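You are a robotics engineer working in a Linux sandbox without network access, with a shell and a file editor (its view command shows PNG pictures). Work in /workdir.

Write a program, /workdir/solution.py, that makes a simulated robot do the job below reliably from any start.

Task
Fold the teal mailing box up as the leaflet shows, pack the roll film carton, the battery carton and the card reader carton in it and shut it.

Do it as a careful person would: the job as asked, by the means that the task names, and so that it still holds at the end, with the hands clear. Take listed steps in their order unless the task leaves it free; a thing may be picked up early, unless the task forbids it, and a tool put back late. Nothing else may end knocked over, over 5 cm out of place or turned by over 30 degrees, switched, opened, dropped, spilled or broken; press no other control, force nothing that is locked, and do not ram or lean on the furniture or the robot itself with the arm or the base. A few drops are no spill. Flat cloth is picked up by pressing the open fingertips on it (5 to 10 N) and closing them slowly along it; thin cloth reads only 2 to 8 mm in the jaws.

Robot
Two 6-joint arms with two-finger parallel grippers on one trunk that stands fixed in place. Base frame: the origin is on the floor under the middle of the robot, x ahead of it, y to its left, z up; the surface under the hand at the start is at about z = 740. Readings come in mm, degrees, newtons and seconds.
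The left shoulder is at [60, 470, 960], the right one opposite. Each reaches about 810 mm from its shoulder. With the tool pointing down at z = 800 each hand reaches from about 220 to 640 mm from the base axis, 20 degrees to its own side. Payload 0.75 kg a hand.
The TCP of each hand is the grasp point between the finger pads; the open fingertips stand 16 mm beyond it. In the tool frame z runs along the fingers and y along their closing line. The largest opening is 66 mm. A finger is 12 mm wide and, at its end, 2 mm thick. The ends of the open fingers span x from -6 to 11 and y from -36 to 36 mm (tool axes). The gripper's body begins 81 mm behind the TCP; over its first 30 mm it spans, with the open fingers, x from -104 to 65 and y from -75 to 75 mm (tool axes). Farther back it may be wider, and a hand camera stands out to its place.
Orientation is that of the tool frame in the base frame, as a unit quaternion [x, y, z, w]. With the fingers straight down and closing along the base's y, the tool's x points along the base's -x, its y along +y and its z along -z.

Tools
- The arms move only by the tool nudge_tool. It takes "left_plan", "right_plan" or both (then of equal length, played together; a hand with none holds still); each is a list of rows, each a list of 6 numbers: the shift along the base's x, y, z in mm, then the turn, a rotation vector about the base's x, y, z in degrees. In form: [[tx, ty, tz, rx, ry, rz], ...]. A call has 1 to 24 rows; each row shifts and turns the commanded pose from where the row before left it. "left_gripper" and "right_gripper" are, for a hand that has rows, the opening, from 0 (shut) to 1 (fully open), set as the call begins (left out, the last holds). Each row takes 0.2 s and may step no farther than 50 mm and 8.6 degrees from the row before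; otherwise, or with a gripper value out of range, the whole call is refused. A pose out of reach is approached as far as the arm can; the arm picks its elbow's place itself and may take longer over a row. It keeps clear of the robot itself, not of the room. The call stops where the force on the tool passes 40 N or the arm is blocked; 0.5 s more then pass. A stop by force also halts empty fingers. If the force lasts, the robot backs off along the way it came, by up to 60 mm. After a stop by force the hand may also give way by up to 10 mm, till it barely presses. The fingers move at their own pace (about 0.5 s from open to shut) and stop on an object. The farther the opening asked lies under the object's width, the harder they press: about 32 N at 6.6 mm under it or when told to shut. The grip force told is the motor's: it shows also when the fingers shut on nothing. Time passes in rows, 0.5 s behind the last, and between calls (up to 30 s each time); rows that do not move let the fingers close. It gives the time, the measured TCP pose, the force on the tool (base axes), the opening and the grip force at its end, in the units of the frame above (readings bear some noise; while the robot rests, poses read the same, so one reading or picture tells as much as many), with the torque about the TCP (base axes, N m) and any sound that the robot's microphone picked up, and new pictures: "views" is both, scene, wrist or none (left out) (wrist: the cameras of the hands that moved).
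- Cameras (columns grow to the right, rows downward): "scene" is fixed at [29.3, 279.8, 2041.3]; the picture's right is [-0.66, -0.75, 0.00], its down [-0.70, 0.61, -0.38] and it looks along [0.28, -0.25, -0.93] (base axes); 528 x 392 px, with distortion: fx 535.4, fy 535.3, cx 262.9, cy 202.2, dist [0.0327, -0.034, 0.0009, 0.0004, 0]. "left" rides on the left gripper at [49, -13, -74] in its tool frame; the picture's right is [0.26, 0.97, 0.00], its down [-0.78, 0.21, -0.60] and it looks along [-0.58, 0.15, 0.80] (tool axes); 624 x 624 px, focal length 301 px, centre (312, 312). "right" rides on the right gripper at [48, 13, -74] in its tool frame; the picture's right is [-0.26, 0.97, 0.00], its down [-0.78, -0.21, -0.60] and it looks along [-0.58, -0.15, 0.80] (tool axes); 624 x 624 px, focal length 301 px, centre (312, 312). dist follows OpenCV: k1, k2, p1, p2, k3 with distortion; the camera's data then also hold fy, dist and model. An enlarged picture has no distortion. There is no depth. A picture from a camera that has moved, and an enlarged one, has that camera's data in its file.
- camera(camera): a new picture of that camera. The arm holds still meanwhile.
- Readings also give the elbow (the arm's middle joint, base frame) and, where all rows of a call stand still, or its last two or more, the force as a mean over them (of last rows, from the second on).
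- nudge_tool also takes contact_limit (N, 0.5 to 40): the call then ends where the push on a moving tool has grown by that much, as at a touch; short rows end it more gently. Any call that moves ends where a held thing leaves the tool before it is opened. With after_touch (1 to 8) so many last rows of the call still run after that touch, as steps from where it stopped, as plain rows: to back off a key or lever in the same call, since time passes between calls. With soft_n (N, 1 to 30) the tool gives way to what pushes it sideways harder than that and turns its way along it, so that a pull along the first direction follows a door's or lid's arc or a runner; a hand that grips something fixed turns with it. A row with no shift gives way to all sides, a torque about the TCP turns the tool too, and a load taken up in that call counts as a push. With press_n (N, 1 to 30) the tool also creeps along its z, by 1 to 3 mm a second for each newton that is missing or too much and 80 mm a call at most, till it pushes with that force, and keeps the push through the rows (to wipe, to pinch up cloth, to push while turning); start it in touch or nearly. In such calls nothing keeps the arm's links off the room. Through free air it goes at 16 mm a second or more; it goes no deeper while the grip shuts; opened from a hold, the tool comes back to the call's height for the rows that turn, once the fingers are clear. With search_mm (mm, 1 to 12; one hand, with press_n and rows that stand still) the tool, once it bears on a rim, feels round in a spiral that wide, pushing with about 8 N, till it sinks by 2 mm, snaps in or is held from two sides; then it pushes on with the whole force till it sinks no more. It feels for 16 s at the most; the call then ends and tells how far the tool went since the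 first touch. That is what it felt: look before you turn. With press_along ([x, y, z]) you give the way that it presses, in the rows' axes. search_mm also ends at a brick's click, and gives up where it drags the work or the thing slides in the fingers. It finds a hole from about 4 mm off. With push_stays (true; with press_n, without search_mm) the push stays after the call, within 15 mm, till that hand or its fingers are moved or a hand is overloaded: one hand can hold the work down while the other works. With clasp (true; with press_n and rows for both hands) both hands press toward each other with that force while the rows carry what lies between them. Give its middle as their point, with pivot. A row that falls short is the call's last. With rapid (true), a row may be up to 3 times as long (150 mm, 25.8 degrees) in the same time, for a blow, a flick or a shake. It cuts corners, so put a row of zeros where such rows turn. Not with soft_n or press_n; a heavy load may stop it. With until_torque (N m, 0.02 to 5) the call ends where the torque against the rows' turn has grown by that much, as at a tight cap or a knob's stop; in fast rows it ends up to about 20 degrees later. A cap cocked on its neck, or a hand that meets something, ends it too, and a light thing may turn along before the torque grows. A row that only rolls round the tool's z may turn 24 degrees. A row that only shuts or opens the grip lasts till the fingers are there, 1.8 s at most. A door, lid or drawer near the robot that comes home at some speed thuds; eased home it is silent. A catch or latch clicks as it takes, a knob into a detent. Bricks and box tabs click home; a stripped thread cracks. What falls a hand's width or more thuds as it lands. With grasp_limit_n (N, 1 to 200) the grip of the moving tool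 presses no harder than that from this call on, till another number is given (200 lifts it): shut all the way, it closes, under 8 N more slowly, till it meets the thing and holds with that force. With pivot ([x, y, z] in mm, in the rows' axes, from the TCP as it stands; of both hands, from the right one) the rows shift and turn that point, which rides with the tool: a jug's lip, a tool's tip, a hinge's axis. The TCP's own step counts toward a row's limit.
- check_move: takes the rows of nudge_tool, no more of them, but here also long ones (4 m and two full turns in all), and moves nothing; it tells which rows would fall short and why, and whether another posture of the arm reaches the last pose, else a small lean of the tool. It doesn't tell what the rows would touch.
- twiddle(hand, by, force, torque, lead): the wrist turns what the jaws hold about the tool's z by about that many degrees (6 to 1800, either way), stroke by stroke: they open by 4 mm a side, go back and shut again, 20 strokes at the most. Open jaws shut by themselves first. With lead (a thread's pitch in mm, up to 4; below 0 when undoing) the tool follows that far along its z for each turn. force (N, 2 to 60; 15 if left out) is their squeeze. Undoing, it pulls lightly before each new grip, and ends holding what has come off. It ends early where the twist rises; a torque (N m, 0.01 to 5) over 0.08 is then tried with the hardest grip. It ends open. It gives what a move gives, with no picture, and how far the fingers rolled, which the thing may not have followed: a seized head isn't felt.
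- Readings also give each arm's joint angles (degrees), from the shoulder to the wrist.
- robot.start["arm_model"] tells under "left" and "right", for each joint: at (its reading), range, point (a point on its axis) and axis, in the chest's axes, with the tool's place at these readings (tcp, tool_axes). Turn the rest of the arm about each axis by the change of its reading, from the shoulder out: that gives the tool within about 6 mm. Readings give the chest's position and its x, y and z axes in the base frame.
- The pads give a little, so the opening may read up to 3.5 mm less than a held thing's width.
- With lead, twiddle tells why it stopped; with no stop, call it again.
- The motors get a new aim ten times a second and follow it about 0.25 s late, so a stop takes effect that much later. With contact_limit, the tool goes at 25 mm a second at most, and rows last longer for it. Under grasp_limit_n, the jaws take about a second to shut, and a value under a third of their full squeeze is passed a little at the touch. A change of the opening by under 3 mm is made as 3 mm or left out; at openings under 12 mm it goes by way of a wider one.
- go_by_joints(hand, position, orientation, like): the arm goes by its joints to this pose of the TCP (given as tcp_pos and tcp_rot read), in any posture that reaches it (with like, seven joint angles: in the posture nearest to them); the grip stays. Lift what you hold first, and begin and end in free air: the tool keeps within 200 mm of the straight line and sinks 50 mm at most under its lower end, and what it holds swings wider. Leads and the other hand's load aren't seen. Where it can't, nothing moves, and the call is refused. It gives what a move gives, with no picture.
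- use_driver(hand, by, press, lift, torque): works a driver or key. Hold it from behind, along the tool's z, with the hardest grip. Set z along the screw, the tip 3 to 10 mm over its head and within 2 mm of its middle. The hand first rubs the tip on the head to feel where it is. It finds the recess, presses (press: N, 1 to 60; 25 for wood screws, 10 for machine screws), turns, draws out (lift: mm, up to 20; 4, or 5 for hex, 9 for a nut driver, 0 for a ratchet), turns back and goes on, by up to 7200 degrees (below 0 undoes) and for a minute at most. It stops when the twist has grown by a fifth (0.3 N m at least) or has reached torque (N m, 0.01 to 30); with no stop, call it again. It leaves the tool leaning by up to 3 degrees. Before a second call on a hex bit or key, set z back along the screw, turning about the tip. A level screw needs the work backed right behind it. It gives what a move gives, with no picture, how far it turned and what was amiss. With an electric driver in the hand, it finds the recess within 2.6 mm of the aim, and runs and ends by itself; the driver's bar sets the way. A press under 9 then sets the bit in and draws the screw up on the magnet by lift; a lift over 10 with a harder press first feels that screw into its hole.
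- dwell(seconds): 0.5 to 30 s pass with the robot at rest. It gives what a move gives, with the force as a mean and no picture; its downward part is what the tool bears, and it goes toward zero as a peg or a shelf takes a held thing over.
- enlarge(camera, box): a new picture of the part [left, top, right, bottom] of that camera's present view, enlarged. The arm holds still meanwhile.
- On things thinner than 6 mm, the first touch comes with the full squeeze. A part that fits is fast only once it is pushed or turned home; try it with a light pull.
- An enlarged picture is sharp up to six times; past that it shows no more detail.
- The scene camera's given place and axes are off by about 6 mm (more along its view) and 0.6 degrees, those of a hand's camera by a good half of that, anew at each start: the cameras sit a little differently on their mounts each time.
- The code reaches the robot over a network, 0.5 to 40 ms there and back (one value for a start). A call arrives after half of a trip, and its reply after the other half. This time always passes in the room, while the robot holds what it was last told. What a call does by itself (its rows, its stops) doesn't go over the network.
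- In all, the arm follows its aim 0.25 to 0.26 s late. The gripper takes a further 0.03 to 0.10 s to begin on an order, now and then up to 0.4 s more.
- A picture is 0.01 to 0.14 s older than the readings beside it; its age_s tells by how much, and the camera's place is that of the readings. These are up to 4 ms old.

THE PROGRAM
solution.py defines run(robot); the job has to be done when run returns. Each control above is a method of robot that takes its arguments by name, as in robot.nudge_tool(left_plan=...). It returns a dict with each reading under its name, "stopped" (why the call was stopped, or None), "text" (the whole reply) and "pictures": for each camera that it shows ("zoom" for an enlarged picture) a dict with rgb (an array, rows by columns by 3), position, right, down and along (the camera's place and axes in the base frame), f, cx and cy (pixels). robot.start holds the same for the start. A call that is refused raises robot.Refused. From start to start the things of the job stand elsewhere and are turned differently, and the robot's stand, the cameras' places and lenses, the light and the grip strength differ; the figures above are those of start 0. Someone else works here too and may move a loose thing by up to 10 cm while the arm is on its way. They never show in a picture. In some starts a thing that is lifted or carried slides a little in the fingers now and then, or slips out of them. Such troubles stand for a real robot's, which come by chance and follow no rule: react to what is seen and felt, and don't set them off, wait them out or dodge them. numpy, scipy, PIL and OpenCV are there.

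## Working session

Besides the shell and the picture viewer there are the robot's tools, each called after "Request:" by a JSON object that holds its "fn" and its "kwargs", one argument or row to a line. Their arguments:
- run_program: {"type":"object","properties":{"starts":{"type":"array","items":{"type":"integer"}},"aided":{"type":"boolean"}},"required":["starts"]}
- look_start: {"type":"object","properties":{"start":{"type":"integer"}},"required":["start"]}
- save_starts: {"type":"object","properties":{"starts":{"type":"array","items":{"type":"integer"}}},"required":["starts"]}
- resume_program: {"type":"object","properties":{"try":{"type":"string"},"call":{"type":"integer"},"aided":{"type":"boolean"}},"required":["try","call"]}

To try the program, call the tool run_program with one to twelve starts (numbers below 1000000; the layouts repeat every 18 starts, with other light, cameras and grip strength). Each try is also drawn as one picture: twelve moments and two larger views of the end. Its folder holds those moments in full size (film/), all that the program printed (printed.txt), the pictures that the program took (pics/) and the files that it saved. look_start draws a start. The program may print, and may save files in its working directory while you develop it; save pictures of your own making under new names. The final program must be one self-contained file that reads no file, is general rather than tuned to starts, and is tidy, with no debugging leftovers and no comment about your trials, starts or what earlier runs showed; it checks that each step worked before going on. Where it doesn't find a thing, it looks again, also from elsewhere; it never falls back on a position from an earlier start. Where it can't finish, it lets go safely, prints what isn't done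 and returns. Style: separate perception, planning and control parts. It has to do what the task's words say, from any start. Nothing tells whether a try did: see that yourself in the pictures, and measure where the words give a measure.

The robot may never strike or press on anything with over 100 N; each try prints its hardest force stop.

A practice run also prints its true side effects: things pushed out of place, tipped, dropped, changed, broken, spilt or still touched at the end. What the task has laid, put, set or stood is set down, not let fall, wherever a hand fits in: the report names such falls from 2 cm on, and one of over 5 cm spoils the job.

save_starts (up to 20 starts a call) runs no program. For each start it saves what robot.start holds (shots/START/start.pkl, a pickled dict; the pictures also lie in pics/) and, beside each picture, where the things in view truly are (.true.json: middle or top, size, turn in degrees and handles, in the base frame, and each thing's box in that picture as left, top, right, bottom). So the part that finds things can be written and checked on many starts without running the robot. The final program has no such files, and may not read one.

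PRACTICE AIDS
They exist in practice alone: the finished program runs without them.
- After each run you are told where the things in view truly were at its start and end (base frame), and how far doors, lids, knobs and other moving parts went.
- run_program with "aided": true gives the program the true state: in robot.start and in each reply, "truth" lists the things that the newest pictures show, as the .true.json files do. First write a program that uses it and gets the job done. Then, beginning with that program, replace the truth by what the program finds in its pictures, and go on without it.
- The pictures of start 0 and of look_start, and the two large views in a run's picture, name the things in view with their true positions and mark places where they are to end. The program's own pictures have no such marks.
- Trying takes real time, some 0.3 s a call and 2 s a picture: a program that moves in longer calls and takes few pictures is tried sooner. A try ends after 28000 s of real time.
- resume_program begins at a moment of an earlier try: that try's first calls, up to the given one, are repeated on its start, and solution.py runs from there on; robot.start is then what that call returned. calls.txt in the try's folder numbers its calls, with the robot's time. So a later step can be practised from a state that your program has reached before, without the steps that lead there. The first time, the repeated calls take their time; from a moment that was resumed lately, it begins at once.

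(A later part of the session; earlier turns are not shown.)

```bash
cd /workdir && cat dev/g_rig.py dev/i_hands.py dev/j_eyes.py
```

```text
class Trouble(Exception):
    """A step could not be done."""


NO_PUSH = np.zeros(3)


class Mark:
    """A pose that the tool is to pass, the force (N) it is to push with there, the speed (mm/s) of the way
    and, if the fingers are to move, their opening (mm) for the way."""

    def __init__(self, tool, push=NO_PUSH, speed=150.0, opening=None):
        self.tool, self.push, self.speed, self.opening = tool, np.asarray(push, float), speed, opening

    def seen_from(self, frame):
        return Mark(frame @ self.tool, frame[:3, :3] @ self.push, self.speed, self.opening)


class Arm:
    """One arm's state. Its paths list, for each row of 0.2 s, the true joint angles and the tool's push."""

    SAG = vec(0, 0.203, 0.088, 0.705, 0.6, 0)
    REST = vec(0, 0.147, 0.086, 0, 0, 0)
    FRICTION = vec(0.138, 0.57, 0.076, 0.106, 0.238, 0.168)
    LOAD_FRICTION = vec(0, 0.084, 0.102, 0, 0, 0)
    GIVE = vec(0.25, 0.21, 0.14, 0.8, 0.48, 2.0)

    def __init__(self, hand):
        self.hand = hand
        self.told = Kinematics(hand)
        self.model = ArmModel(hand)
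        self.readings = self.sent = self.wanted = self.trail = None
        self.heading, self.strain, self.adrift = np.ones(6), np.zeros(6), True
        self.opening, self.asked_opening, self.force, self.push = 66.0, 66.0, 0.0, NO_PUSH

    def update(self, reply):
        q = np.delete(reply[self.hand + "_joint angles"], 2)
        told = pose(reply[self.hand + "_tcp_pos"], Rotation.from_quat(reply[self.hand + "_tcp_rot"]).as_matrix())
        finer = self.told.solve(told, q)
        self.readings = (finer + q) / 2 if finer is not None and np.abs(finer - q).max() < 0.5 else q
        self.opening, self.force = reply[self.hand + "_opening"], np.linalg.norm(reply[self.hand + "_force"])

    def freeze(self, push):
        """Aims at where the arm is, midway in its joints' friction, which then holds it there."""
        self.wanted, self.heading = self.readings, np.zeros(6)
        self.push, self.strain = push, self.strain_of(self.joints, push)

    def reset(self):
        """After a stop the robot aims at about where it is."""
        self.freeze(NO_PUSH)
        self.sent, self.adrift = self.command(*self.stance), True

    @property
    def pinching(self):
        return self.opening > self.asked_opening + 1.2

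    @property
    def stance(self):
        return self.aim, self.push

    @property
    def kin(self):
        return self.model.kin

    @property
    def joints(self):
        return self.readings + self.model.offset

    @property
    def aim(self):
        return self.wanted + self.model.offset

    @property
    def tool(self):
        return self.kin.forward(self.joints)

    @property
    def aimed_tool(self):
        return self.kin.forward(self.aim)

    def strain_of(self, joints, push):
        return self.GIVE * (push @ self.kin.jacobian(joints)[:3]) / 1000

    def command(self, joints, push):
        """The joint command that brings the soft joints to these angles, against weight and friction,
        while the tool pushes with this force. In a hard press the shoulder's friction is always taken to be
        against it, or the press would fade whenever that joint turns back."""
        wanted = joints - self.model.offset
        strain = self.strain_of(joints, push)
        step = wanted + strain - self.wanted - self.strain
        self.heading = np.where(np.abs(step) > 0.004, np.sign(step), self.heading)
        if push[2] < -20:
            self.heading[1] = np.sign(strain[1])
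        self.wanted, self.strain, self.push = wanted, strain, push
        load = self.told.weight_torques(wanted)
        drag = self.FRICTION + self.LOAD_FRICTION * np.abs(load)
        return wanted + strain - self.SAG * load - self.REST + self.heading * drag

    def rewind(self, row, shortfall):
        """The last call ended with this row, so many mm short of its aim."""
        before, after = self.trail[row - 1:row + 1]
        length = np.linalg.norm((self.told.forward(after[0]) - self.told.forward(before[0]))[:3, 3])
        share, self.adrift = min(shortfall / max(length, 0.1), 1), True
        self.sent, self.wanted, self.strain, self.push = (b + share * (a - b) for a, b in zip(before, after))

    def rows(self, path):
        rows, self.trail = [], [(self.sent, self.wanted, self.strain, self.push)]
        for joints, push in path:
            command = self.command(joints, push)
            a, b = self.told.forward(self.sent), self.told.forward(command)
            row = np.r_[b[:3, 3] - a[:3, 3], rotvec(b[:3, :3] @ a[:3, :3].T)]
            excess = max(np.linalg.norm(row[:3]) / 49.5, np.linalg.norm(row[3:]) / 8.5)
            if excess > 1:
                row /= excess
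                command = self.told.solve(pose(a[:3, 3] + row[:3], turn(row[3:]) @ a[:3, :3]), command)
            rows.append(row.tolist())
            self.sent = command
            self.trail.append((self.sent, self.wanted, self.strain, self.push))
        return rows

    def line(self, marks, start=None):
        """A path along straight lines through these marks."""
        q, push = start or self.stance
        a, path = self.kin.forward(q), []
        for mark in marks:
            b = mark.tool
            steps = max(np.linalg.norm(b[:3, 3] - a[:3, 3]) / (0.2 * mark.speed), np.linalg.norm(mark.push - push) / 13,
                        np.linalg.norm(rotvec(b[:3, :3] @ a[:3, :3].T)) / min(6.0, 2.0 + 0.04 * mark.speed), 0.5)
            steps = int(np.ceil(steps - 0.05))
            for s in np.arange(1, steps + 1) / steps:
                q = self.kin.solve(blend(a, b, s), q)
                if self.kin.margin(q) < 1:
                    raise Trouble(f"the {self.hand} hand can't reach {b[:3, 3].round()}")
                path.append((q, push + s * (mark.push - push)))
            a, push = b, mark.push
        return path

    def swing(self, goal, start=None):
        """A path that is straight in the joints."""
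        start = self.aim if start is None else start
        poses = [self.kin.forward(start + s * (goal - start)) for s in np.linspace(0, 1, 13)]
        steps = max(max(np.linalg.norm(b[:3, 3] - a[:3, 3]) / 36, np.linalg.norm(rotvec(b @ inverse(a))) / 7)
                    for a, b in zip(poses, poses[1:])) * 12
        steps = int(max(steps, np.abs(goal - start).max() / 10)) + 1
        return [(start + (goal - start) * (i + 1) / steps, NO_PUSH) for i in range(steps)]


class Rig:
    """Talks to the robot."""

    def __init__(self, robot):
        self.robot = robot
        self.arms = {hand: Arm(hand) for hand in HANDS}
        self.note(robot.start)

    def note(self, reply):
        self.reply = reply
        for arm in self.arms.values():
            if arm.hand + "_tcp_pos" in reply:
                arm.update(reply)
        return reply

    def call(self, name, **arguments):
        return self.note(getattr(self.robot, name)(**arguments))

    def jump(self, hand, joints):
        """Goes by the joints, which also makes the commanded pose known."""
        arm = self.arms[hand]
        arm.wanted = arm.readings
        command = arm.command(joints, NO_PUSH)
        goal = arm.told.forward(command)
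        self.call("go_by_joints", hand=hand, position=goal[:3, 3].tolist(),
                  orientation=Rotation.from_matrix(goal[:3, :3]).as_quat().tolist(),
                  like=np.insert(command, 2, 0).tolist())
        arm.sent, arm.adrift = command, False

    def play(self, paths, openings=None, rest=0, carrying=False, **options):
        """Plays the hands' paths together, with the fingers set to these openings (mm) as they begin."""
        openings = openings or {}
        paths = {hand: list(paths.get(hand) or [self.arms[hand].stance]) for hand in {**paths, **openings}}
        length, first = max(map(len, paths.values())) + rest, 0
        while first < length:
            arguments = dict(options)
            for hand, path in paths.items():
                path += [path[-1]] * (length - len(path))
                arguments[hand + "_plan"] = self.arms[hand].rows(path[first:first + 24])
                if hand in openings:
                    self.arms[hand].asked_opening = min(openings[hand], 66.0)
                    arguments[hand + "_gripper"] = self.arms[hand].asked_opening / 66.0
            reply = self.call("nudge_tool", **arguments)
            if reply["stopped"]:
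                for hand, arm in self.arms.items():
                    paths.setdefault(hand, [arm.stance])
                    arm.reset()
                if carrying or "left the tool" not in reply["stopped"]:
                    raise Trouble("a move was cut short: " + reply["stopped"])
                first += int(re.search(r"row (\d+)", reply["stopped"] + " row 1").group(1))
            else:
                first += self.rows_played(paths, reply["text"])

    def rows_played(self, hands, text):
        """A call ends with a row that falls short of its aim, which does no harm if it is by little."""
        found = re.search(r"(left|right) hand out of reach.*?row (\d+).*?short by ([\d.]+) mm and ([\d.]+)", text)
        if not found:
            return 24
        row, shift, angle = int(found[2]), float(found[3]), float(found[4])
        for hand in hands:
            self.arms[hand].rewind(row, shift * (hand == found[1]))
        if shift > 7 or angle > 3:
            raise Trouble(f"a pose was out of the {found[1]} hand's reach")
        return row

    def picture(self, camera):
        return Picture(self.call("camera", camera=camera)["pictures"][camera])

    def close_up(self, camera_pose, points):
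        """The scene camera's enlarged picture of these points."""
        whole = self.robot.start["pictures"]["scene"]
        height, width = whole["rgb"].shape[:2]
        p = apply(inverse(camera_pose), points)
        pixels = p[:, :2] / p[:, 2:] * whole["f"] + (whole["cx"], whole["cy"])
        low = np.clip(pixels.min(0) - 6, 0, (width - 40, height - 40))
        high = np.clip(pixels.max(0) + 6, low + 40, (width, height))
        return Picture(self.call("enlarge", camera="scene", box=[int(v) for v in (*low, *high)])["pictures"]["zoom"])


class World:
    """What is known of the box: its pose, its creases' angles, which of them have been bent, and the cartons in it
    (in its frame). `far` tells how far ahead the table is known to be free."""

    def __init__(self):
        self.box, self.far = flat_pose(0, 0, 0, TABLE_Z), Room.FAR
        self.angles, self.creased, self.packed = dict.fromkeys(CREASES, 0.0), set(), {}

    def expect(self, **angles):
        self.angles.update(angles)
        self.creased.update(angles)

    def corners(self, margin=0.0):
        points = np.concatenate([apply(self.box @ m, np.c_[PANELS[name][3], np.zeros(len(PANELS[name][3]))])
                                 for name, m in panel_poses(self.angles).items()])
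        return np.concatenate([points + margin * vec(x, y, 0) for x in (-1, 1) for y in (-1, 1)])

    def room(self):
        return Room(self.box, self.angles, self.far, [carton.seen_from(self.box) for carton in self.packed.values()])


def other(hand):
    return HANDS[1 - HANDS.index(hand)]


class Hands:
    """Chooses strokes for the two hands and moves the hands along them."""

    def __init__(self, rig, world):
        self.rig, self.world, self.arms = rig, world, rig.arms
        eye = vec(*rig.robot.start["pictures"]["scene"]["position"])
        self.parked = {hand: parking(arm, eye) for hand, arm in self.arms.items()}

    def team(self, work, *helps):
        """The working hand, its stroke, and the other hand's stroke for each of its jobs. Each argument gives
        the strokes that an arm has to choose from."""
        best, box, room = (-np.inf,), self.world.box, self.world.room()
        for hand, arm in self.arms.items():
            helper = self.arms[other(hand)]
            choices = rated(arm, work(arm), box, room)
            if choices:
                worth, *strokes = best_team(choices, *(rated(helper, job(helper), box, room) for job in helps))
                best = max(best, (worth, hand, *strokes), key=lambda choice: choice[0])
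        if best[0] == -np.inf:
            raise Trouble("the hands find no way to share the work")
        return best[1:]

    def beside(self, hand, strokes, busy=Stroke(0), *runs):
        """The best of these strokes for one hand while the other stays where it is or goes on with its stroke."""
        partner, box = self.arms[other(hand)], self.world.box
        tools = [partner.tool] + [mark.tool for mark in busy.marks(box, *runs)]
        staying = ENOUGH, Stroke(0), swept(tools, round(partner.opening))
        stroke = best_pair([staying], rated(self.arms[hand], strokes, box, self.world.room()))[2]
        if stroke is None:
            raise Trouble(f"there is no room for the {hand} hand")
        return stroke

    def height(self, hand):
        """How high the fingertips are over the table."""
        return float(apply(self.arms[hand].tool, (3, 0, 16))[2] - self.world.box[2, 3])

    def lag(self, hand):
        """How far the hand is from where it is aimed."""
        return (self.arms[hand].tool - self.arms[hand].aimed_tool)[:3, 3]

    def holding(self, spots):
        return lambda arm: holds(arm, self.world.box, spots)

    def travel(self, hand, tool, opening):
        arm = self.arms[hand]
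        if arm.adrift:
            self.rig.jump(hand, arm.aim)
        self.rig.play({hand: route(arm, tool, opening, self.world.room(), self.arms[other(hand)])}, {hand: opening})

    def reach(self, hand, stroke):
        """Brings a hand through free air to where a stroke begins."""
        self.travel(hand, stroke.marks(self.world.box)[0].tool, stroke.opening)

    def move(self, hand, *marks, **options):
        self.rig.play({hand: self.arms[hand].line(marks)}, **options)

    def perform(self, hand, stroke, *runs, **options):
        for opening, marks in groupby(stroke.marks(self.world.box, *runs), lambda mark: mark.opening):
            self.move(hand, *marks, openings=None if opening is None else {hand: opening}, **options)

    def lean_on(self, hand, force, rest=2, **options):
        """The hand stays where it is aimed and pushes with this force, given in the box's frame."""
        self.move(hand, Mark(self.arms[hand].aimed_tool, self.world.box[:3, :3] @ force), rest=rest, **options)

    def freeze(self, hand, force):
        """The hand stays where it has got to and pushes with this force."""
        self.arms[hand].freeze(force)
        self.rig.play({hand: []})

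    def press_harder(self, hand, by=8.0, reading=30.0):
        """Presses down harder, but only till the force reads so much: the robot stops at 40 N."""
        arm = self.arms[hand]
        self.move(hand, Mark(arm.aimed_tool, arm.push - np.clip(reading - arm.force, 0, by) * EZ))

    def settle(self, *hands, within=2.0, **options):
        """Pushes against the joints' friction till the hands are, seen from above, where they are aimed."""
        for _ in range(3):
            lags = {hand: self.lag(hand) * (1, 1, 0) for hand in hands}
            if max(map(np.linalg.norm, lags.values())) < within:
                return
            self.rig.play({hand: [(self.arms[hand].aim, self.arms[hand].push - np.clip(0.7 * lag, -6, 6))]
                           for hand, lag in lags.items()}, rest=1, **options)

    def sink(self, hand):
        """Presses harder, little by little, till the hand is down where it is aimed."""
        for _ in range(7):
            if self.lag(hand)[2] < 1:
                return
            self.rig.play({hand: [(self.arms[hand].aim, self.arms[hand].push - min(1 + 0.6 * self.lag(hand)[2], 3) * EZ)]}, rest=1)

    def rise(self, *hands, by=50):
        """Stops pushing and lifts the hands; an arm that is stretched far draws in as it rises."""
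        paths = {}
        for hand in hands:
            arm = self.arms[hand]
            here = arm.aimed_tool
            here[:2, 3] = arm.tool[:2, 3]
            inward = unit(arm.kin.shoulder - here[:3, 3]) * (1, 1, 0)
            tops = [pose(by * (EZ + share * inward)) @ here for share in (0, 0.3, 0.8)]
            top = next((top for top in tops if arm.kin.margin(arm.kin.solve(top, arm.aim)) > 2), here)
            paths[hand] = arm.line([Mark(here), Mark(top)])
        self.rig.play(paths)

    def let_go(self, *hands):
        """Frees the hands from whatever they pinch or press."""
        openings = {hand: self.arms[hand].opening + 22 for hand in hands if self.arms[hand].pinching}
        if openings:
            self.rig.play({}, openings, rest=2, grasp_limit_n=200)
        self.rise(*hands, by=60)

    def withdraw(self):
        """Takes both hands away to their own sides."""
        paths = {}
        for hand, arm in self.arms.items():
            if arm.adrift:
                self.rig.jump(hand, arm.aim)
            if np.abs(arm.aim - self.parked[hand]).max() > 3:
                paths[hand] = route(arm, arm.kin.forward(self.parked[hand]), 0, self.world.room(), None, forced=True)
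        if paths:
            self.rig.play(paths)
class Eyes:
    """Takes pictures and keeps the knowledge of the world up to date."""

    def __init__(self, rig, hands, world):
        self.rig, self.hands, self.world, self.arms = rig, hands, world, rig.arms
        self.scene, self.doubted = Picture(rig.robot.start["pictures"]["scene"]).told_pose, None

    def scene_view(self, points):
        return self.rig.close_up(self.scene, points), self.scene

    def hand_view(self, hand):
        arm = self.arms[hand]
        return self.rig.picture(hand), arm.model.camera(arm.readings)

    def view_from_above(self, hand, point, height):
        self.hands.withdraw()
        self.hands.travel(hand, overlook(self.arms[hand], point, height), 66)
        return self.hand_view(hand)

    def sight_blank(self, hand):
        """Views the flat blank from many postures of one arm."""
        arm, box = self.arms[hand], self.world.box
        errors, sightings = np.eye(4), []
        for q in survey_postures(arm, box):
            self.rig.play({hand: arm.swing(q)}, {hand: 66}, rest=2, views="wrist")
            guess = arm.model.camera(arm.readings)
            fit = Fit(Picture(self.rig.reply["pictures"][hand]), guess @ errors, box, {},
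                      spread_of(camera=(8, 4))).run((40, 30, 16, 8, 4))
            if fit.share() > 0.7:
                errors = inverse(guess) @ fit.state()[0]
                sightings.append((hand, arm.readings, inverse(box) @ fit.state()[0], fit.spread()[:6, :6]))
        self.rig.play({hand: arm.swing(self.hands.parked[hand])})
        return sightings

    def survey(self):
        """Finds the flat blank and, with it as a target, how the arms and the cameras truly stand."""
        world = self.world
        for hand in HANDS:
            self.rig.jump(hand, self.hands.parked[hand])
        for attempt in range(4):
            view = (self.rig.picture("scene"), self.scene) if attempt < 2 else \
                self.view_from_above(HANDS[attempt % 2], vec(400, 100, TABLE_Z), 300)
            world.box = search_box(*view, [world.angles], TABLE_Z, range(0, 360, 4))[1]
            self.hands.withdraw()
            picture, _ = self.scene_view(world.corners(25))
            overview = Fit(picture, self.scene, world.box, {}, spread_of(camera=(6, 0.6), box=(6, 2))).run((24, 12, 6, 4))
            if overview.share() < 0.6:
                continue
            camera, world.box, _ = overview.state()
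            sightings = [self.sight_blank(hand) for hand in HANDS]
            if min(map(len, sightings)) < 4 or astray(self.scene_view(world.corners(25))[0], *overview.state()) > 0.15:
                continue
            models, box = calibrate(sum(sightings, []), world.box)
            for hand, arm in self.arms.items():
                arm.model = models[hand]
            guess, world.box = box @ inverse(world.box) @ camera, box
            self.scene = Fit(picture, guess, box, {}, spread_of(camera=(6, 0.6))).run((6, 4)).state()[0]
            world.far = max(world.far, world.corners()[:, 0].max() - 30)
            return
        raise Trouble("the flat blank isn't found")

    def fits(self, doubtful):
        """Fits of the box, each from a wider search or from another place than the one before."""
        world = self.world
        shapes, yaws = [world.angles], yaw_of(world.box) + np.arange(-60, 61, 4)
        if "back" in world.creased:
            shapes += [{**world.angles, **guess, "flap": 53.0} for guess in COVER_GUESSES]
            yaws = yaw_of(world.box) + np.arange(-24, 25, 6)

        def searched(view):
            return search_box(*view, shapes, world.box[2, 3], yaws)[::-1]

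        def fitted(view, sureness, box, angles):
            return best_fit(*view, sureness, box, angles, world.creased, doubtful)

        yield fitted(self.scene_view(world.corners(30)), (0.1, 0.01), world.box, world.angles)
        world.box, world.angles = searched((self.rig.picture("scene"), self.scene))
        yield fitted(self.scene_view(world.corners(30)), (0.1, 0.01), world.box, world.angles)
        for hand in HANDS:
            with suppress(Trouble):
                view = self.view_from_above(hand, world.corners().mean(0) * (1, 1, 0) + TABLE_Z * EZ, 290)
                yield fitted(view, (0.5, 0.15), *searched(view))

    def look(self, *doubtful):
        """Finds how the box stands now; the doubtful creases may stand at any angle."""
        self.hands.withdraw()
        world, best = self.world, (-np.inf, None)
        for fit in self.fits(doubtful):
            best = max(best, (fit.share() - 2 * astray(fit.picture, *fit.state()), fit), key=lambda entry: entry[0])
            if best[0] > 0.45:
                break
        if best[0] < 0.1:
            raise Trouble("the box isn't seen clearly")
        _, box, world.angles = best[1].state()
        world.box = flat_pose(*box[:2, 3], yaw_of(box), world.box[2, 3])

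    def confirm(self):
        """Makes sure that the box still lies where it was seen. If the same doubt has just been settled by a look
        with the hands away, it came from the hands in the picture."""
        world, doubted, self.doubted = self.world, self.doubted, None
        if doubted is not None and np.abs(doubted - world.corners()).max() < 5:
            return
        if astray(*self.scene_view(world.corners(30)), world.box, world.angles) > 0.3:
            self.doubted = world.corners()
            raise Trouble("the box has been moved")

    def find(self, name, anyhow, shunned):
        """Finds a carton on the table; `anyhow` if it may have fallen, even into the box. It isn't at the shunned
        places."""
        box, table = self.world.box, self.world.box[2, 3]
        low, high = vec(210, -480), vec(690, 260 if anyhow else 80)
        found = []
        for point in (None, (400, -300, table), (540, -200, table), (380, -80, table)):
            view = self.scene_view(block(*zip(low, high), (table, table), 200)) if point is None else \
                self.view_from_above("right", vec(*point), 240)
            carton = find_carton(*view, name, low, high, table + BOARD, anyhow, shunned)
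            if is_over_base(apply(inverse(box), carton.place[:3, 3])):
                carton = find_carton(*view, name, carton.place[:2, 3] - 20, carton.place[:2, 3] + 20, table + CARD, anyhow)
            found.append(carton)
            if carton.clearness > CLEAR:
                break
        return max(found, key=lambda carton: carton.clearness)

    def find_below(self, hand, carton, least=0.4):
        """The carton as the hand's camera sees it near where it is expected; None if it doesn't show."""
        middle, level = carton.place[:2, 3], carton.place[2, 3]
        seen = find_carton(*self.hand_view(hand), carton.name, middle - 45, middle + 45, level,
                           turned_over=carton.size[2] != CARTONS[carton.name][2])
        return seen if seen.clearness > least else None

    def find_in_hand(self, hand, carton, grip):
        """The tool's pose in the frame of the carton that it holds, which may have slid along the fingers."""
        picture, _ = self.hand_view(hand)
        camera = grip @ self.arms[hand].model.mount
        colour = carton_colour(picture, carton.name, picture.f / np.linalg.norm(camera[:3, 3]))
        seen = max((fit_carton(picture, camera, colour, carton.name, carton.size, 0.0, vec(x, 0, 0)) for x in (-10, 0, 10)),
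                   key=lambda seen: seen.clearness)
        sure = seen.clearness > 0.4 and abs(seen.place[0, 3]) < 20
        return pose((-seen.place[0, 3], 0, 0)) @ grip if sure else grip
```

```bash
cd /workdir && sed -n 1,380p dev/h_plan.py
```

```text
def facing(z, x):
    """Tool axes with the fingers along z and the tool's x as near to x as may be."""
    z = unit(z)
    y = unit(np.cross(z, x))
    return np.stack([np.cross(y, z), y, z], 1)


def leaning(heading, lean, roll=0.0):
    """Tool axes: fingers down but tipped by `lean` toward the compass direction `heading`, the camera on the
    side they come from, then rolled about the fingers."""
    return turn(EZ * heading) @ turn(EY * -lean) @ np.diag([-1.0, 1, -1]) @ turn(EZ * roll)


def placed(point, axes, tool_point=(3, 0, 16)):
    """The tool pose with these axes that puts a point of the tool (the tip of the shut fingers) at a place."""
    return pose(np.asarray(point, float) - axes @ tool_point, axes)


READY = vec(30, 10, 100, 0, 60, 0)


def posture(arm, tool):
    """Joint angles for a tool pose with the wrist bent the usual way; None if there are none."""
    q = arm.kin.solve(tool, READY)
    if q is not None and q[4] < 0:
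        q = np.r_[q[:3], wrap(q[3] + 180), -q[4], wrap(q[5] + 180)]
    if q is not None:
        q[3:] = wrap(q[3:])
    return q if arm.kin.margin(q) > 4 else None


def bearing(arm, point):
    return np.degrees(np.arctan2(*(np.asarray(point)[1::-1] - arm.kin.shoulder[1::-1])))


def finger_section(opening, back):
    """Points on the fingers' surface at this distance behind their end, in the tool's frame."""
    low, high = -2 - 0.38 * min(back, 71), 8.5 + 0.176 * back + max(0, min(back, 66) - 54) * 0.57
    faces = 0.1 * back, 1.5 + min(0.435 * back, 15.5 + 0.176 * back)
    return np.array([(x, side * (opening / 2 + y), 16 - back)
                     for y in faces for x in np.linspace(low, high, 3) for side in (-1, 1)])


@lru_cache
def finger_points(opening):
    return np.concatenate([finger_section(opening, back) for back in (0, 4, 9, 14, 20, 27, 35, 44, 54, 66, 78)])


def block(xs, ys, zs, spacing=20):
    axes = [np.linspace(a, b, int(abs(b - a) / spacing) + 2) for a, b in (xs, ys, zs)]
    return np.stack(np.meshgrid(*axes), -1).reshape(-1, 3)


BODY = np.concatenate([block((-22, 20), (-76, 76), (-74, -100)), block((-110, -40), (-26, 26), (-90, -140)),
                       block((20, 63), (-25, 25), (-71, -90)), block((-25, 25), (-30, 30), (-110, -220))])


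def hand_points(tool, opening):
    return apply(tool, np.concatenate([finger_points(opening), BODY]))


def parking(arm, eye):
    """A posture at the arm's own side in which it hides little of the table from the scene camera."""
    rays = np.concatenate([block((190, 540), (-60, 470), (TABLE_Z, TABLE_Z), 35),
                           block((290, 620), (-390, -100), (TABLE_Z, TABLE_Z), 35)]) - eye
    rays /= np.linalg.norm(rays, axis=1)[:, None]
    choices = []
    for rank, (x, y, z) in enumerate(((300, 480, 980), (280, 560, 940), (240, 640, 900), (130, 720, 900), (20, 740, 900))):
        point = vec(x, -y * arm.kin.sign, z)
        q = posture(arm, placed(point, leaning(bearing(arm, point), 0)))
        if q is not None:
            tool, joints, _ = arm.kin.chain(q)
            links = np.concatenate([np.linspace(joints[1:3], joints[2:4], 8).reshape(-1, 3), apply(tool, BODY[::4])])
            apart = np.linalg.norm(np.cross(links[:, None] - eye, rays), axis=2).min(0)
            choices.append(((apart < 40).sum() + 3 * rank, q))
    return min(choices, key=lambda choice: choice[0])[1]


def overlook(arm, point, height):
    """A tool pose from which the hand's camera looks down on a point of the table."""
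    heading = bearing(arm, point)
    reach = np.clip(np.linalg.norm(point[:2] - arm.kin.shoulder[:2]) - 0.5 * height, 220, 480)
    return placed((*arm.kin.shoulder[:2] + reach * vec(cosd(heading), sind(heading)), point[2] + height), leaning(heading, 0))


def survey_postures(arm, box):
    """Postures from which the hand's camera sees the flat blank from many sides, one after the other."""
    middle = apply(box, (0, 50, 0))
    middle[:2] = np.clip(middle[:2], (280, -50), (400, 200))
    heading = bearing(arm, middle)
    postures = []
    for swing, lean, roll, height in ((0, 5, 0, 140), (-60, 30, 10, 105), (-60, 35, 80, 100), (0, 40, 130, 100),
                                      (60, 35, 50, 95), (50, 30, -50, 115), (0, 45, -120, 95), (0, 20, -70, 95)):
        axes = leaning(heading + swing, lean, roll + swing)
        sight = axes @ nominal_mount(arm.hand)[:3, 2]
        tip = middle + height * EZ - np.r_[unit(sight[:2]) * min(90, -height * np.hypot(*sight[:2]) / sight[2]), 0]
        for back in range(0, 200, 10):
            tool = placed(tip - back * vec(cosd(heading), sind(heading), 0), axes)
            tool[0, 3] -= max(0.0, hand_points(tool, 66)[:, 0].max() - 470)
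            q = posture(arm, tool)
            if q is not None and 35 < q[2] < 150 and abs(q[3]) < 95 and 18 < q[4] < 115:
                postures.append(q)
                break
    return postures


def crease_frame(angles, name):
    """A frame on a crease, in the box's frame: x along the crease's axis, y the way the panel points at an
    angle of zero, z the way it folds."""
    parent, point, axis, _ = PANELS[name]
    return panel_poses(angles)[parent] @ pose(point, np.stack([axis, np.cross(EZ, axis), EZ], 1))


def on_arc(frame, angle, radius, along=0.0, lift=0.0):
    """The point at this radius on a panel folded by this angle, `lift` off its middle plane toward its inside."""
    return apply(frame, (along, radius * cosd(angle) - lift * sind(angle), radius * sind(angle) + lift * cosd(angle)))


def lowest_tip(axes, opening=0.0, side=1):
    """The point of a finger's end that touches a level surface first."""
    slope = axes[2, 0]
    return vec(3.25 if abs(slope) < 0.03 else -2 if slope > 0 else 8.5, side * opening / 2, 16)


class Room:
    """What a hand has to keep clear of."""

    FAR, FAR_SLOPE = 490.0, 0.5
    RIGHT, RIGHT_HEIGHT = -60.0, 42.0

    def __init__(self, box, angles, far=FAR, cartons=()):
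        self.table, self.far = box[2, 3], far
        self.cards = {name: (inverse(box @ m), np.r_[PANELS[name][3].min(0), 0], np.r_[PANELS[name][3].max(0), CARD])
                      for name, m in panel_poses(angles).items()}
        self.lying = {name for name, m in panel_poses(angles).items() if m[2, 2] > 0.99}
        for carton in cartons:
            self.cards[carton.name] = inverse(carton.place), carton.size * (-0.5, -0.5, 0), carton.size * (0.5, 0.5, 1)

    def to_card(self, points, but=()):
        nearest = np.inf
        for name, (back, low, high) in self.cards.items():
            if name not in but:
                p = apply(back, points)
                nearest = min(nearest, np.linalg.norm(np.maximum(np.maximum(low - p, p - high), 0), axis=1).min())
        return nearest

    def clearance(self, tools, opening, working=True, but=()):
        """The least distance (mm) of a hand at these poses. Working fingers may touch the table and the card."""
        fingers, body = (np.concatenate([apply(tool, part) for tool in tools]) for part in (finger_points(opening), BODY))
        x, y, z = np.concatenate([fingers, body]).T
        free = body if working else np.concatenate([fingers, body])
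        height = z - self.table
        return min(np.maximum(x - PLATE_X, z - PLATE_Z).min(),
                   np.maximum(self.far + self.FAR_SLOPE * height - x, self.RIGHT - y).min(),
                   np.maximum(y - self.RIGHT, height - self.RIGHT_HEIGHT).min() if not working else np.inf,
                   free[:, 2].min() - self.table, self.to_card(free, but) - 4)


def slack(arm, tools):
    """How many degrees the arm keeps from its joints' ends, from a stretched elbow and from a straight wrist."""
    q, least = posture(arm, tools[0]), np.inf
    for tool in tools:
        q = None if q is None else arm.kin.solve(tool, q)
        if q is None:
            return -99.0
        least = min(least, arm.kin.margin(q) - 3, q[2] - 27, q[4] - 10, 110 - abs(q[3]))
    return least


def strained_slack(arm, mark, opening):
    """A push is made by aiming beyond the mark. That aim, too, has to be in reach and clear of the robot."""
    q = posture(arm, mark.tool)
    if q is None:
        return -99.0
    q = q + arm.strain_of(q, mark.push)
    x, _, z = hand_points(arm.kin.forward(q), opening).T
    return min(3 * (arm.kin.margin(q) - 2), np.maximum(x - PLATE_X, z - PLATE_Z).min())


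def swept(tools, opening):
    return cKDTree(np.concatenate([hand_points(tool, opening) for tool in tools]))


def gap(first, second):
    """The least distance between the spaces that two hands sweep."""
    small, large = sorted((first, second), key=lambda tree: tree.n)
    return min(large.query(small.data, distance_upper_bound=40)[0].min(), 40.0)


class Stroke:
    """A way for one hand to do something: an opening (mm) and named runs of marks in the box's frame.
    `cost` tells how much less it is liked than others. `touches` names the standing panels that the fingers
    may come near, `moves` the panels that will have left their place, and `shared` the runs for which the other
    hand's work is planned, if not all."""

    def __init__(self, opening, cost=0.0, touches=PANELS, moves=(), shared=(), **runs):
        self.opening, self.cost, self.runs = opening, cost, runs
        self.touches, self.moves, self.shared = touches, moves, shared

    def marks(self, box, *names):
        return [mark.seen_from(box) for name in names or self.runs for mark in self.runs[name]]

    def seen_from(self, frame):
        return Stroke(self.opening, self.cost, self.touches, self.moves, self.shared,
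                      **{name: self.marks(frame, name) for name in self.runs})

    def tools(self, box, *names):
        kept = []
        for mark in self.marks(box, *names):
            if all(np.abs(mark.tool - tool).max() > 10 or np.abs(mark.tool - tool)[:3, :3].max() > 0.15 for tool in kept):
                kept.append(mark.tool)
        return kept

    @property
    def widest(self):
        return max(mark.opening or self.opening for marks in self.runs.values() for mark in marks)


ENOUGH = 16.0


def rated(arm, strokes, box, room):
    """Those of the strokes that can be done, each with the least of its margins and the space it sweeps."""
    found = []
    for stroke in strokes:
        tools = stroke.tools(box)
        margin = min(slack(arm, tools), ENOUGH)
        if margin > 0:
            margin = min(margin, strained_slack(arm, max(stroke.marks(box), key=lambda mark: mark.push @ mark.push),
                                                stroke.widest))
        if margin > 0:
            descent = np.concatenate([apply(tools[0], finger_points(stroke.opening)) + z * EZ for z in range(0, 41, 8)])
            margin = min(margin, room.clearance(tools, stroke.widest, but=stroke.moves), 3 * (room.to_card(descent) - 3))
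        if margin > 0 and stroke.touches is not PANELS:
            fingers = np.concatenate([apply(tool, finger_points(stroke.opening)) for tool in tools])
            margin = min(margin, 2 * (room.to_card(fingers, room.lying.union(stroke.touches)) - 4))
        if margin > 0:
            found.append((margin, stroke, swept(stroke.tools(box, *stroke.shared), stroke.widest)))
    return found


def best_pair(first, second):
    """Of two hands' rated strokes, the two that go together best, and their worth."""
    def worth(a, b, apart=np.inf):
        margin = min(a[0], b[0], apart - 12)
        return margin - a[1].cost - b[1].cost if margin > 0 else -np.inf

    best = -np.inf, None, None
    for a, b in sorted(product(first, second), key=lambda pair: -worth(*pair)):
        if worth(a, b) <= best[0]:
            break
        best = max(best, (worth(a, b, gap(a[2], b[2])), a[1], b[1]), key=lambda choice: choice[0])
    return best


def best_team(work, *helps):
    """The rated stroke of one hand that goes best with each of several jobs of the other hand.
    Gives its worth, the stroke and the other hand's strokes."""
    best = -np.inf,
    for choice in sorted(work, key=lambda choice: choice[1].cost - choice[0]):
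        if choice[0] - choice[1].cost <= best[0]:
            break
        pairs = [best_pair([choice], job) for job in helps]
        worth = min((pair[0] for pair in pairs), default=choice[0] - choice[1].cost)
        best = max(best, (worth, choice[1], *(pair[2] for pair in pairs)), key=lambda team: team[0])
    return best


def gap_to(arm, space):
    """The least distance from an arm's hand and forearm to the space that the other hand sweeps."""
    tool, joints, _ = arm.kin.chain(arm.joints)
    return min(gap(space, swept([tool], round(arm.opening))), space.query(np.linspace(*joints[2:4], 20))[0].min() - 36)


def route(arm, goal, opening, room, other, lowest=0, forced=False):
    """A clear path in free air, no lower than this over the table, from where the arm is aimed to a tool pose,
    which it comes down on. If `forced`, the best path is taken however tight it is."""
    end = posture(arm, goal)
    if end is None:
        raise Trouble(f"the {arm.hand} hand can't reach {goal[:3, 3].round()}")
    width, best = max(opening, round(arm.opening)), (-np.inf, None)
    for back, height in product((0, 50, 110, 200), (50, 100, 150, 220, 290)):
        over = []
        for tool in (arm.aimed_tool, goal):
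            rise = pose((0, 0, max(room.table + max(height, lowest) - apply(tool, (3, 0, 16))[2], 0))) @ tool
            over.append([rise, pose(back * unit(vec(0, -arm.kin.sign, 0))) @ rise])
        try:
            up = arm.line([Mark(tool) for tool in over[0]], (arm.aim, NO_PUSH))
            down = arm.line([Mark(tool) for tool in over[1]], (end, NO_PUSH))[::-1]
        except Trouble:
            continue
        across = arm.swing(down[0][0], up[-1][0])
        tools = [arm.kin.forward(q) for q in np.linspace(up[-1][0], down[0][0], 2 * len(across) + 1)]
        margin = min(room.clearance(tools, width, working=False) - 4, min(q[4] for q, _ in up + down) - 6, 12)
        if other:
            tools += [arm.kin.forward(q) for q, _ in up[1:] + down[:-1]]
            margin = min(margin, gap_to(other, swept(tools, width)) - 8)
        if margin > best[0]:
            best = margin, up + across + down[1:] + [(end, NO_PUSH)]
        if margin >= 12:
            break
    if best[1] is None or best[0] < -2 and not forced:
        raise Trouble(f"the {arm.hand} hand finds no clear way")
    return [step for step, before in zip(best[1], [None] + best[1])
            if before is None or np.abs(step[0] - before[0]).max() > 1e-3]


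def holds(arm, box, spots, force=19):
    """Strokes that press the shut fingers on the card at one of these spots."""
    for rank, spot in enumerate(spots):
        for axes, lean in natural_axes(arm, box, (*spot, 0), (0, 10, 20, 28, 36, 44, 52), swings=(0, 25, 50)):
            over, on = (placed((*spot, z), axes, lowest_tip(axes)) for z in (CARD + 12, CARD))
            yield Stroke(0, 1.5 * rank + lean / 20, (), press=[Mark(over), Mark(on, speed=40), Mark(on, -force * EZ)])


def next_stage(box, station):
    """Where to slide the box next on its way to a station. A blank that has to turn far does so about its middle,
    where there is room for that, and by no more than the fingertips can follow at one go."""
    left = yaw_of(inverse(box) @ station)
    if abs(left) < 50:
        return station
    yaw = yaw_of(box) + left / np.ceil(abs(left) / 42)
    return flat_pose(378, 175, yaw, box[2, 3]) @ pose((0, -58, 0))


def stages_between(box, goal):
    shift = inverse(box) @ goal
    steps = int((np.linalg.norm(shift[:2, 3]) + 2.5 * abs(yaw_of(shift))) / 15) + 1
    return [blend(box, goal, s) for s in np.linspace(0, 1, steps + 1)]


def drags(arm, stages, room, force=9):
    """Strokes, in the base frame, that press a fingertip on the card and slide it through these poses."""
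    box = stages[0]
    own = -arm.kin.sign * stages[len(stages) // 2][1, :2]
    spots = [np.clip((0, 40) + radius * own, (-65, -100), (65, 225)) for radius in (85, 135, 45, 5)]
    for margin, stroke, _ in rated(arm, holds(arm, box, spots, force), box, room):
        last = stroke.runs["press"][-1]
        way = [(stage @ last.tool)[:3, 3] for stage in stages]
        pull = 0.8 * force * unit(way[-1] - way[0] + 1e-6)
        yield Stroke(0, stroke.cost + (ENOUGH - margin) / 2, moves=PANELS, press=stroke.marks(box),
                     slide=[Mark(stage @ last.tool, last.push + pull) for stage in stages])


def tows(arm, stages, angles):
    """Strokes, in the base frame, that pinch a standing wall and slide the box through these poses."""
    locked = is_locked(angles)
    walls = ["front"] if locked else [name for name in ("sideL", "sideR") if angles[name] > 45]
    for name, along, lean, tilt, flip in product(walls, (0, -30, 30), (0, 14, -14, 28, -28), (0, 6), (1, -1)):
        wall = crease_frame({}, name) @ pose(rotation=turn(EX * (90 if locked else angles[name])))
        axes = turn(EX * -tilt) @ turn(EZ * lean) @ facing(-EY, flip * EX)
        over, on = (wall @ placed((along, height, 3.5 * locked), axes) for height in (74, 37))
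        yield Stroke(36, abs(along) / 30 + abs(lean) / 14 + tilt / 3 + 5 * (arm.kin.sign * stages[0][1, 1] < 0),
                     moves=PANELS,
                     grip=[Mark(stages[0] @ over), Mark(stages[0] @ on)] + [Mark(stages[0] @ on, opening=0)] * 5,
                     slide=[Mark(stage @ on, speed=100) for stage in stages],
                     ease=[Mark(stages[-1] @ on, opening=36)] * 2 + [Mark(stages[-1] @ over, opening=36)])


def normal_at(frame, angle):
    return frame[:3, :3] @ (0, -sind(angle), cosd(angle))


def radial_at(frame, angle):
    return frame[:3, :3] @ (0, cosd(angle), sind(angle))


WIDTHS = dict(sideL=53.3, sideR=53.3, inner=52.1, wingL=45.0, wingR=45.0, flap=44.5)


def across_crease(name):
    """Ways to set the open jaws across a crease: the cost, the place along it, the tool's axes in the crease's
    frame, the side of the tool whose finger is the outer one, and the lean along the crease."""
    places = dict(wingL=(207, 195), wingR=(-207, -195), inner=(0, -15, 15)).get(name, (0, -25, 25, -45, 45))
    for (rank, along), lean, side in product(enumerate(places), (0, 12, -12, 25, -25), (1, -1)):
        yield 1.5 * rank + abs(lean) / 16, along, turn(EY * lean) @ np.diag([-side, side, -1.0]), side, lean


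def levers(name, press=21):
    """Strokes that lift a panel's edge off the table. One fingertip slides over the table till it shoves the edge,
```

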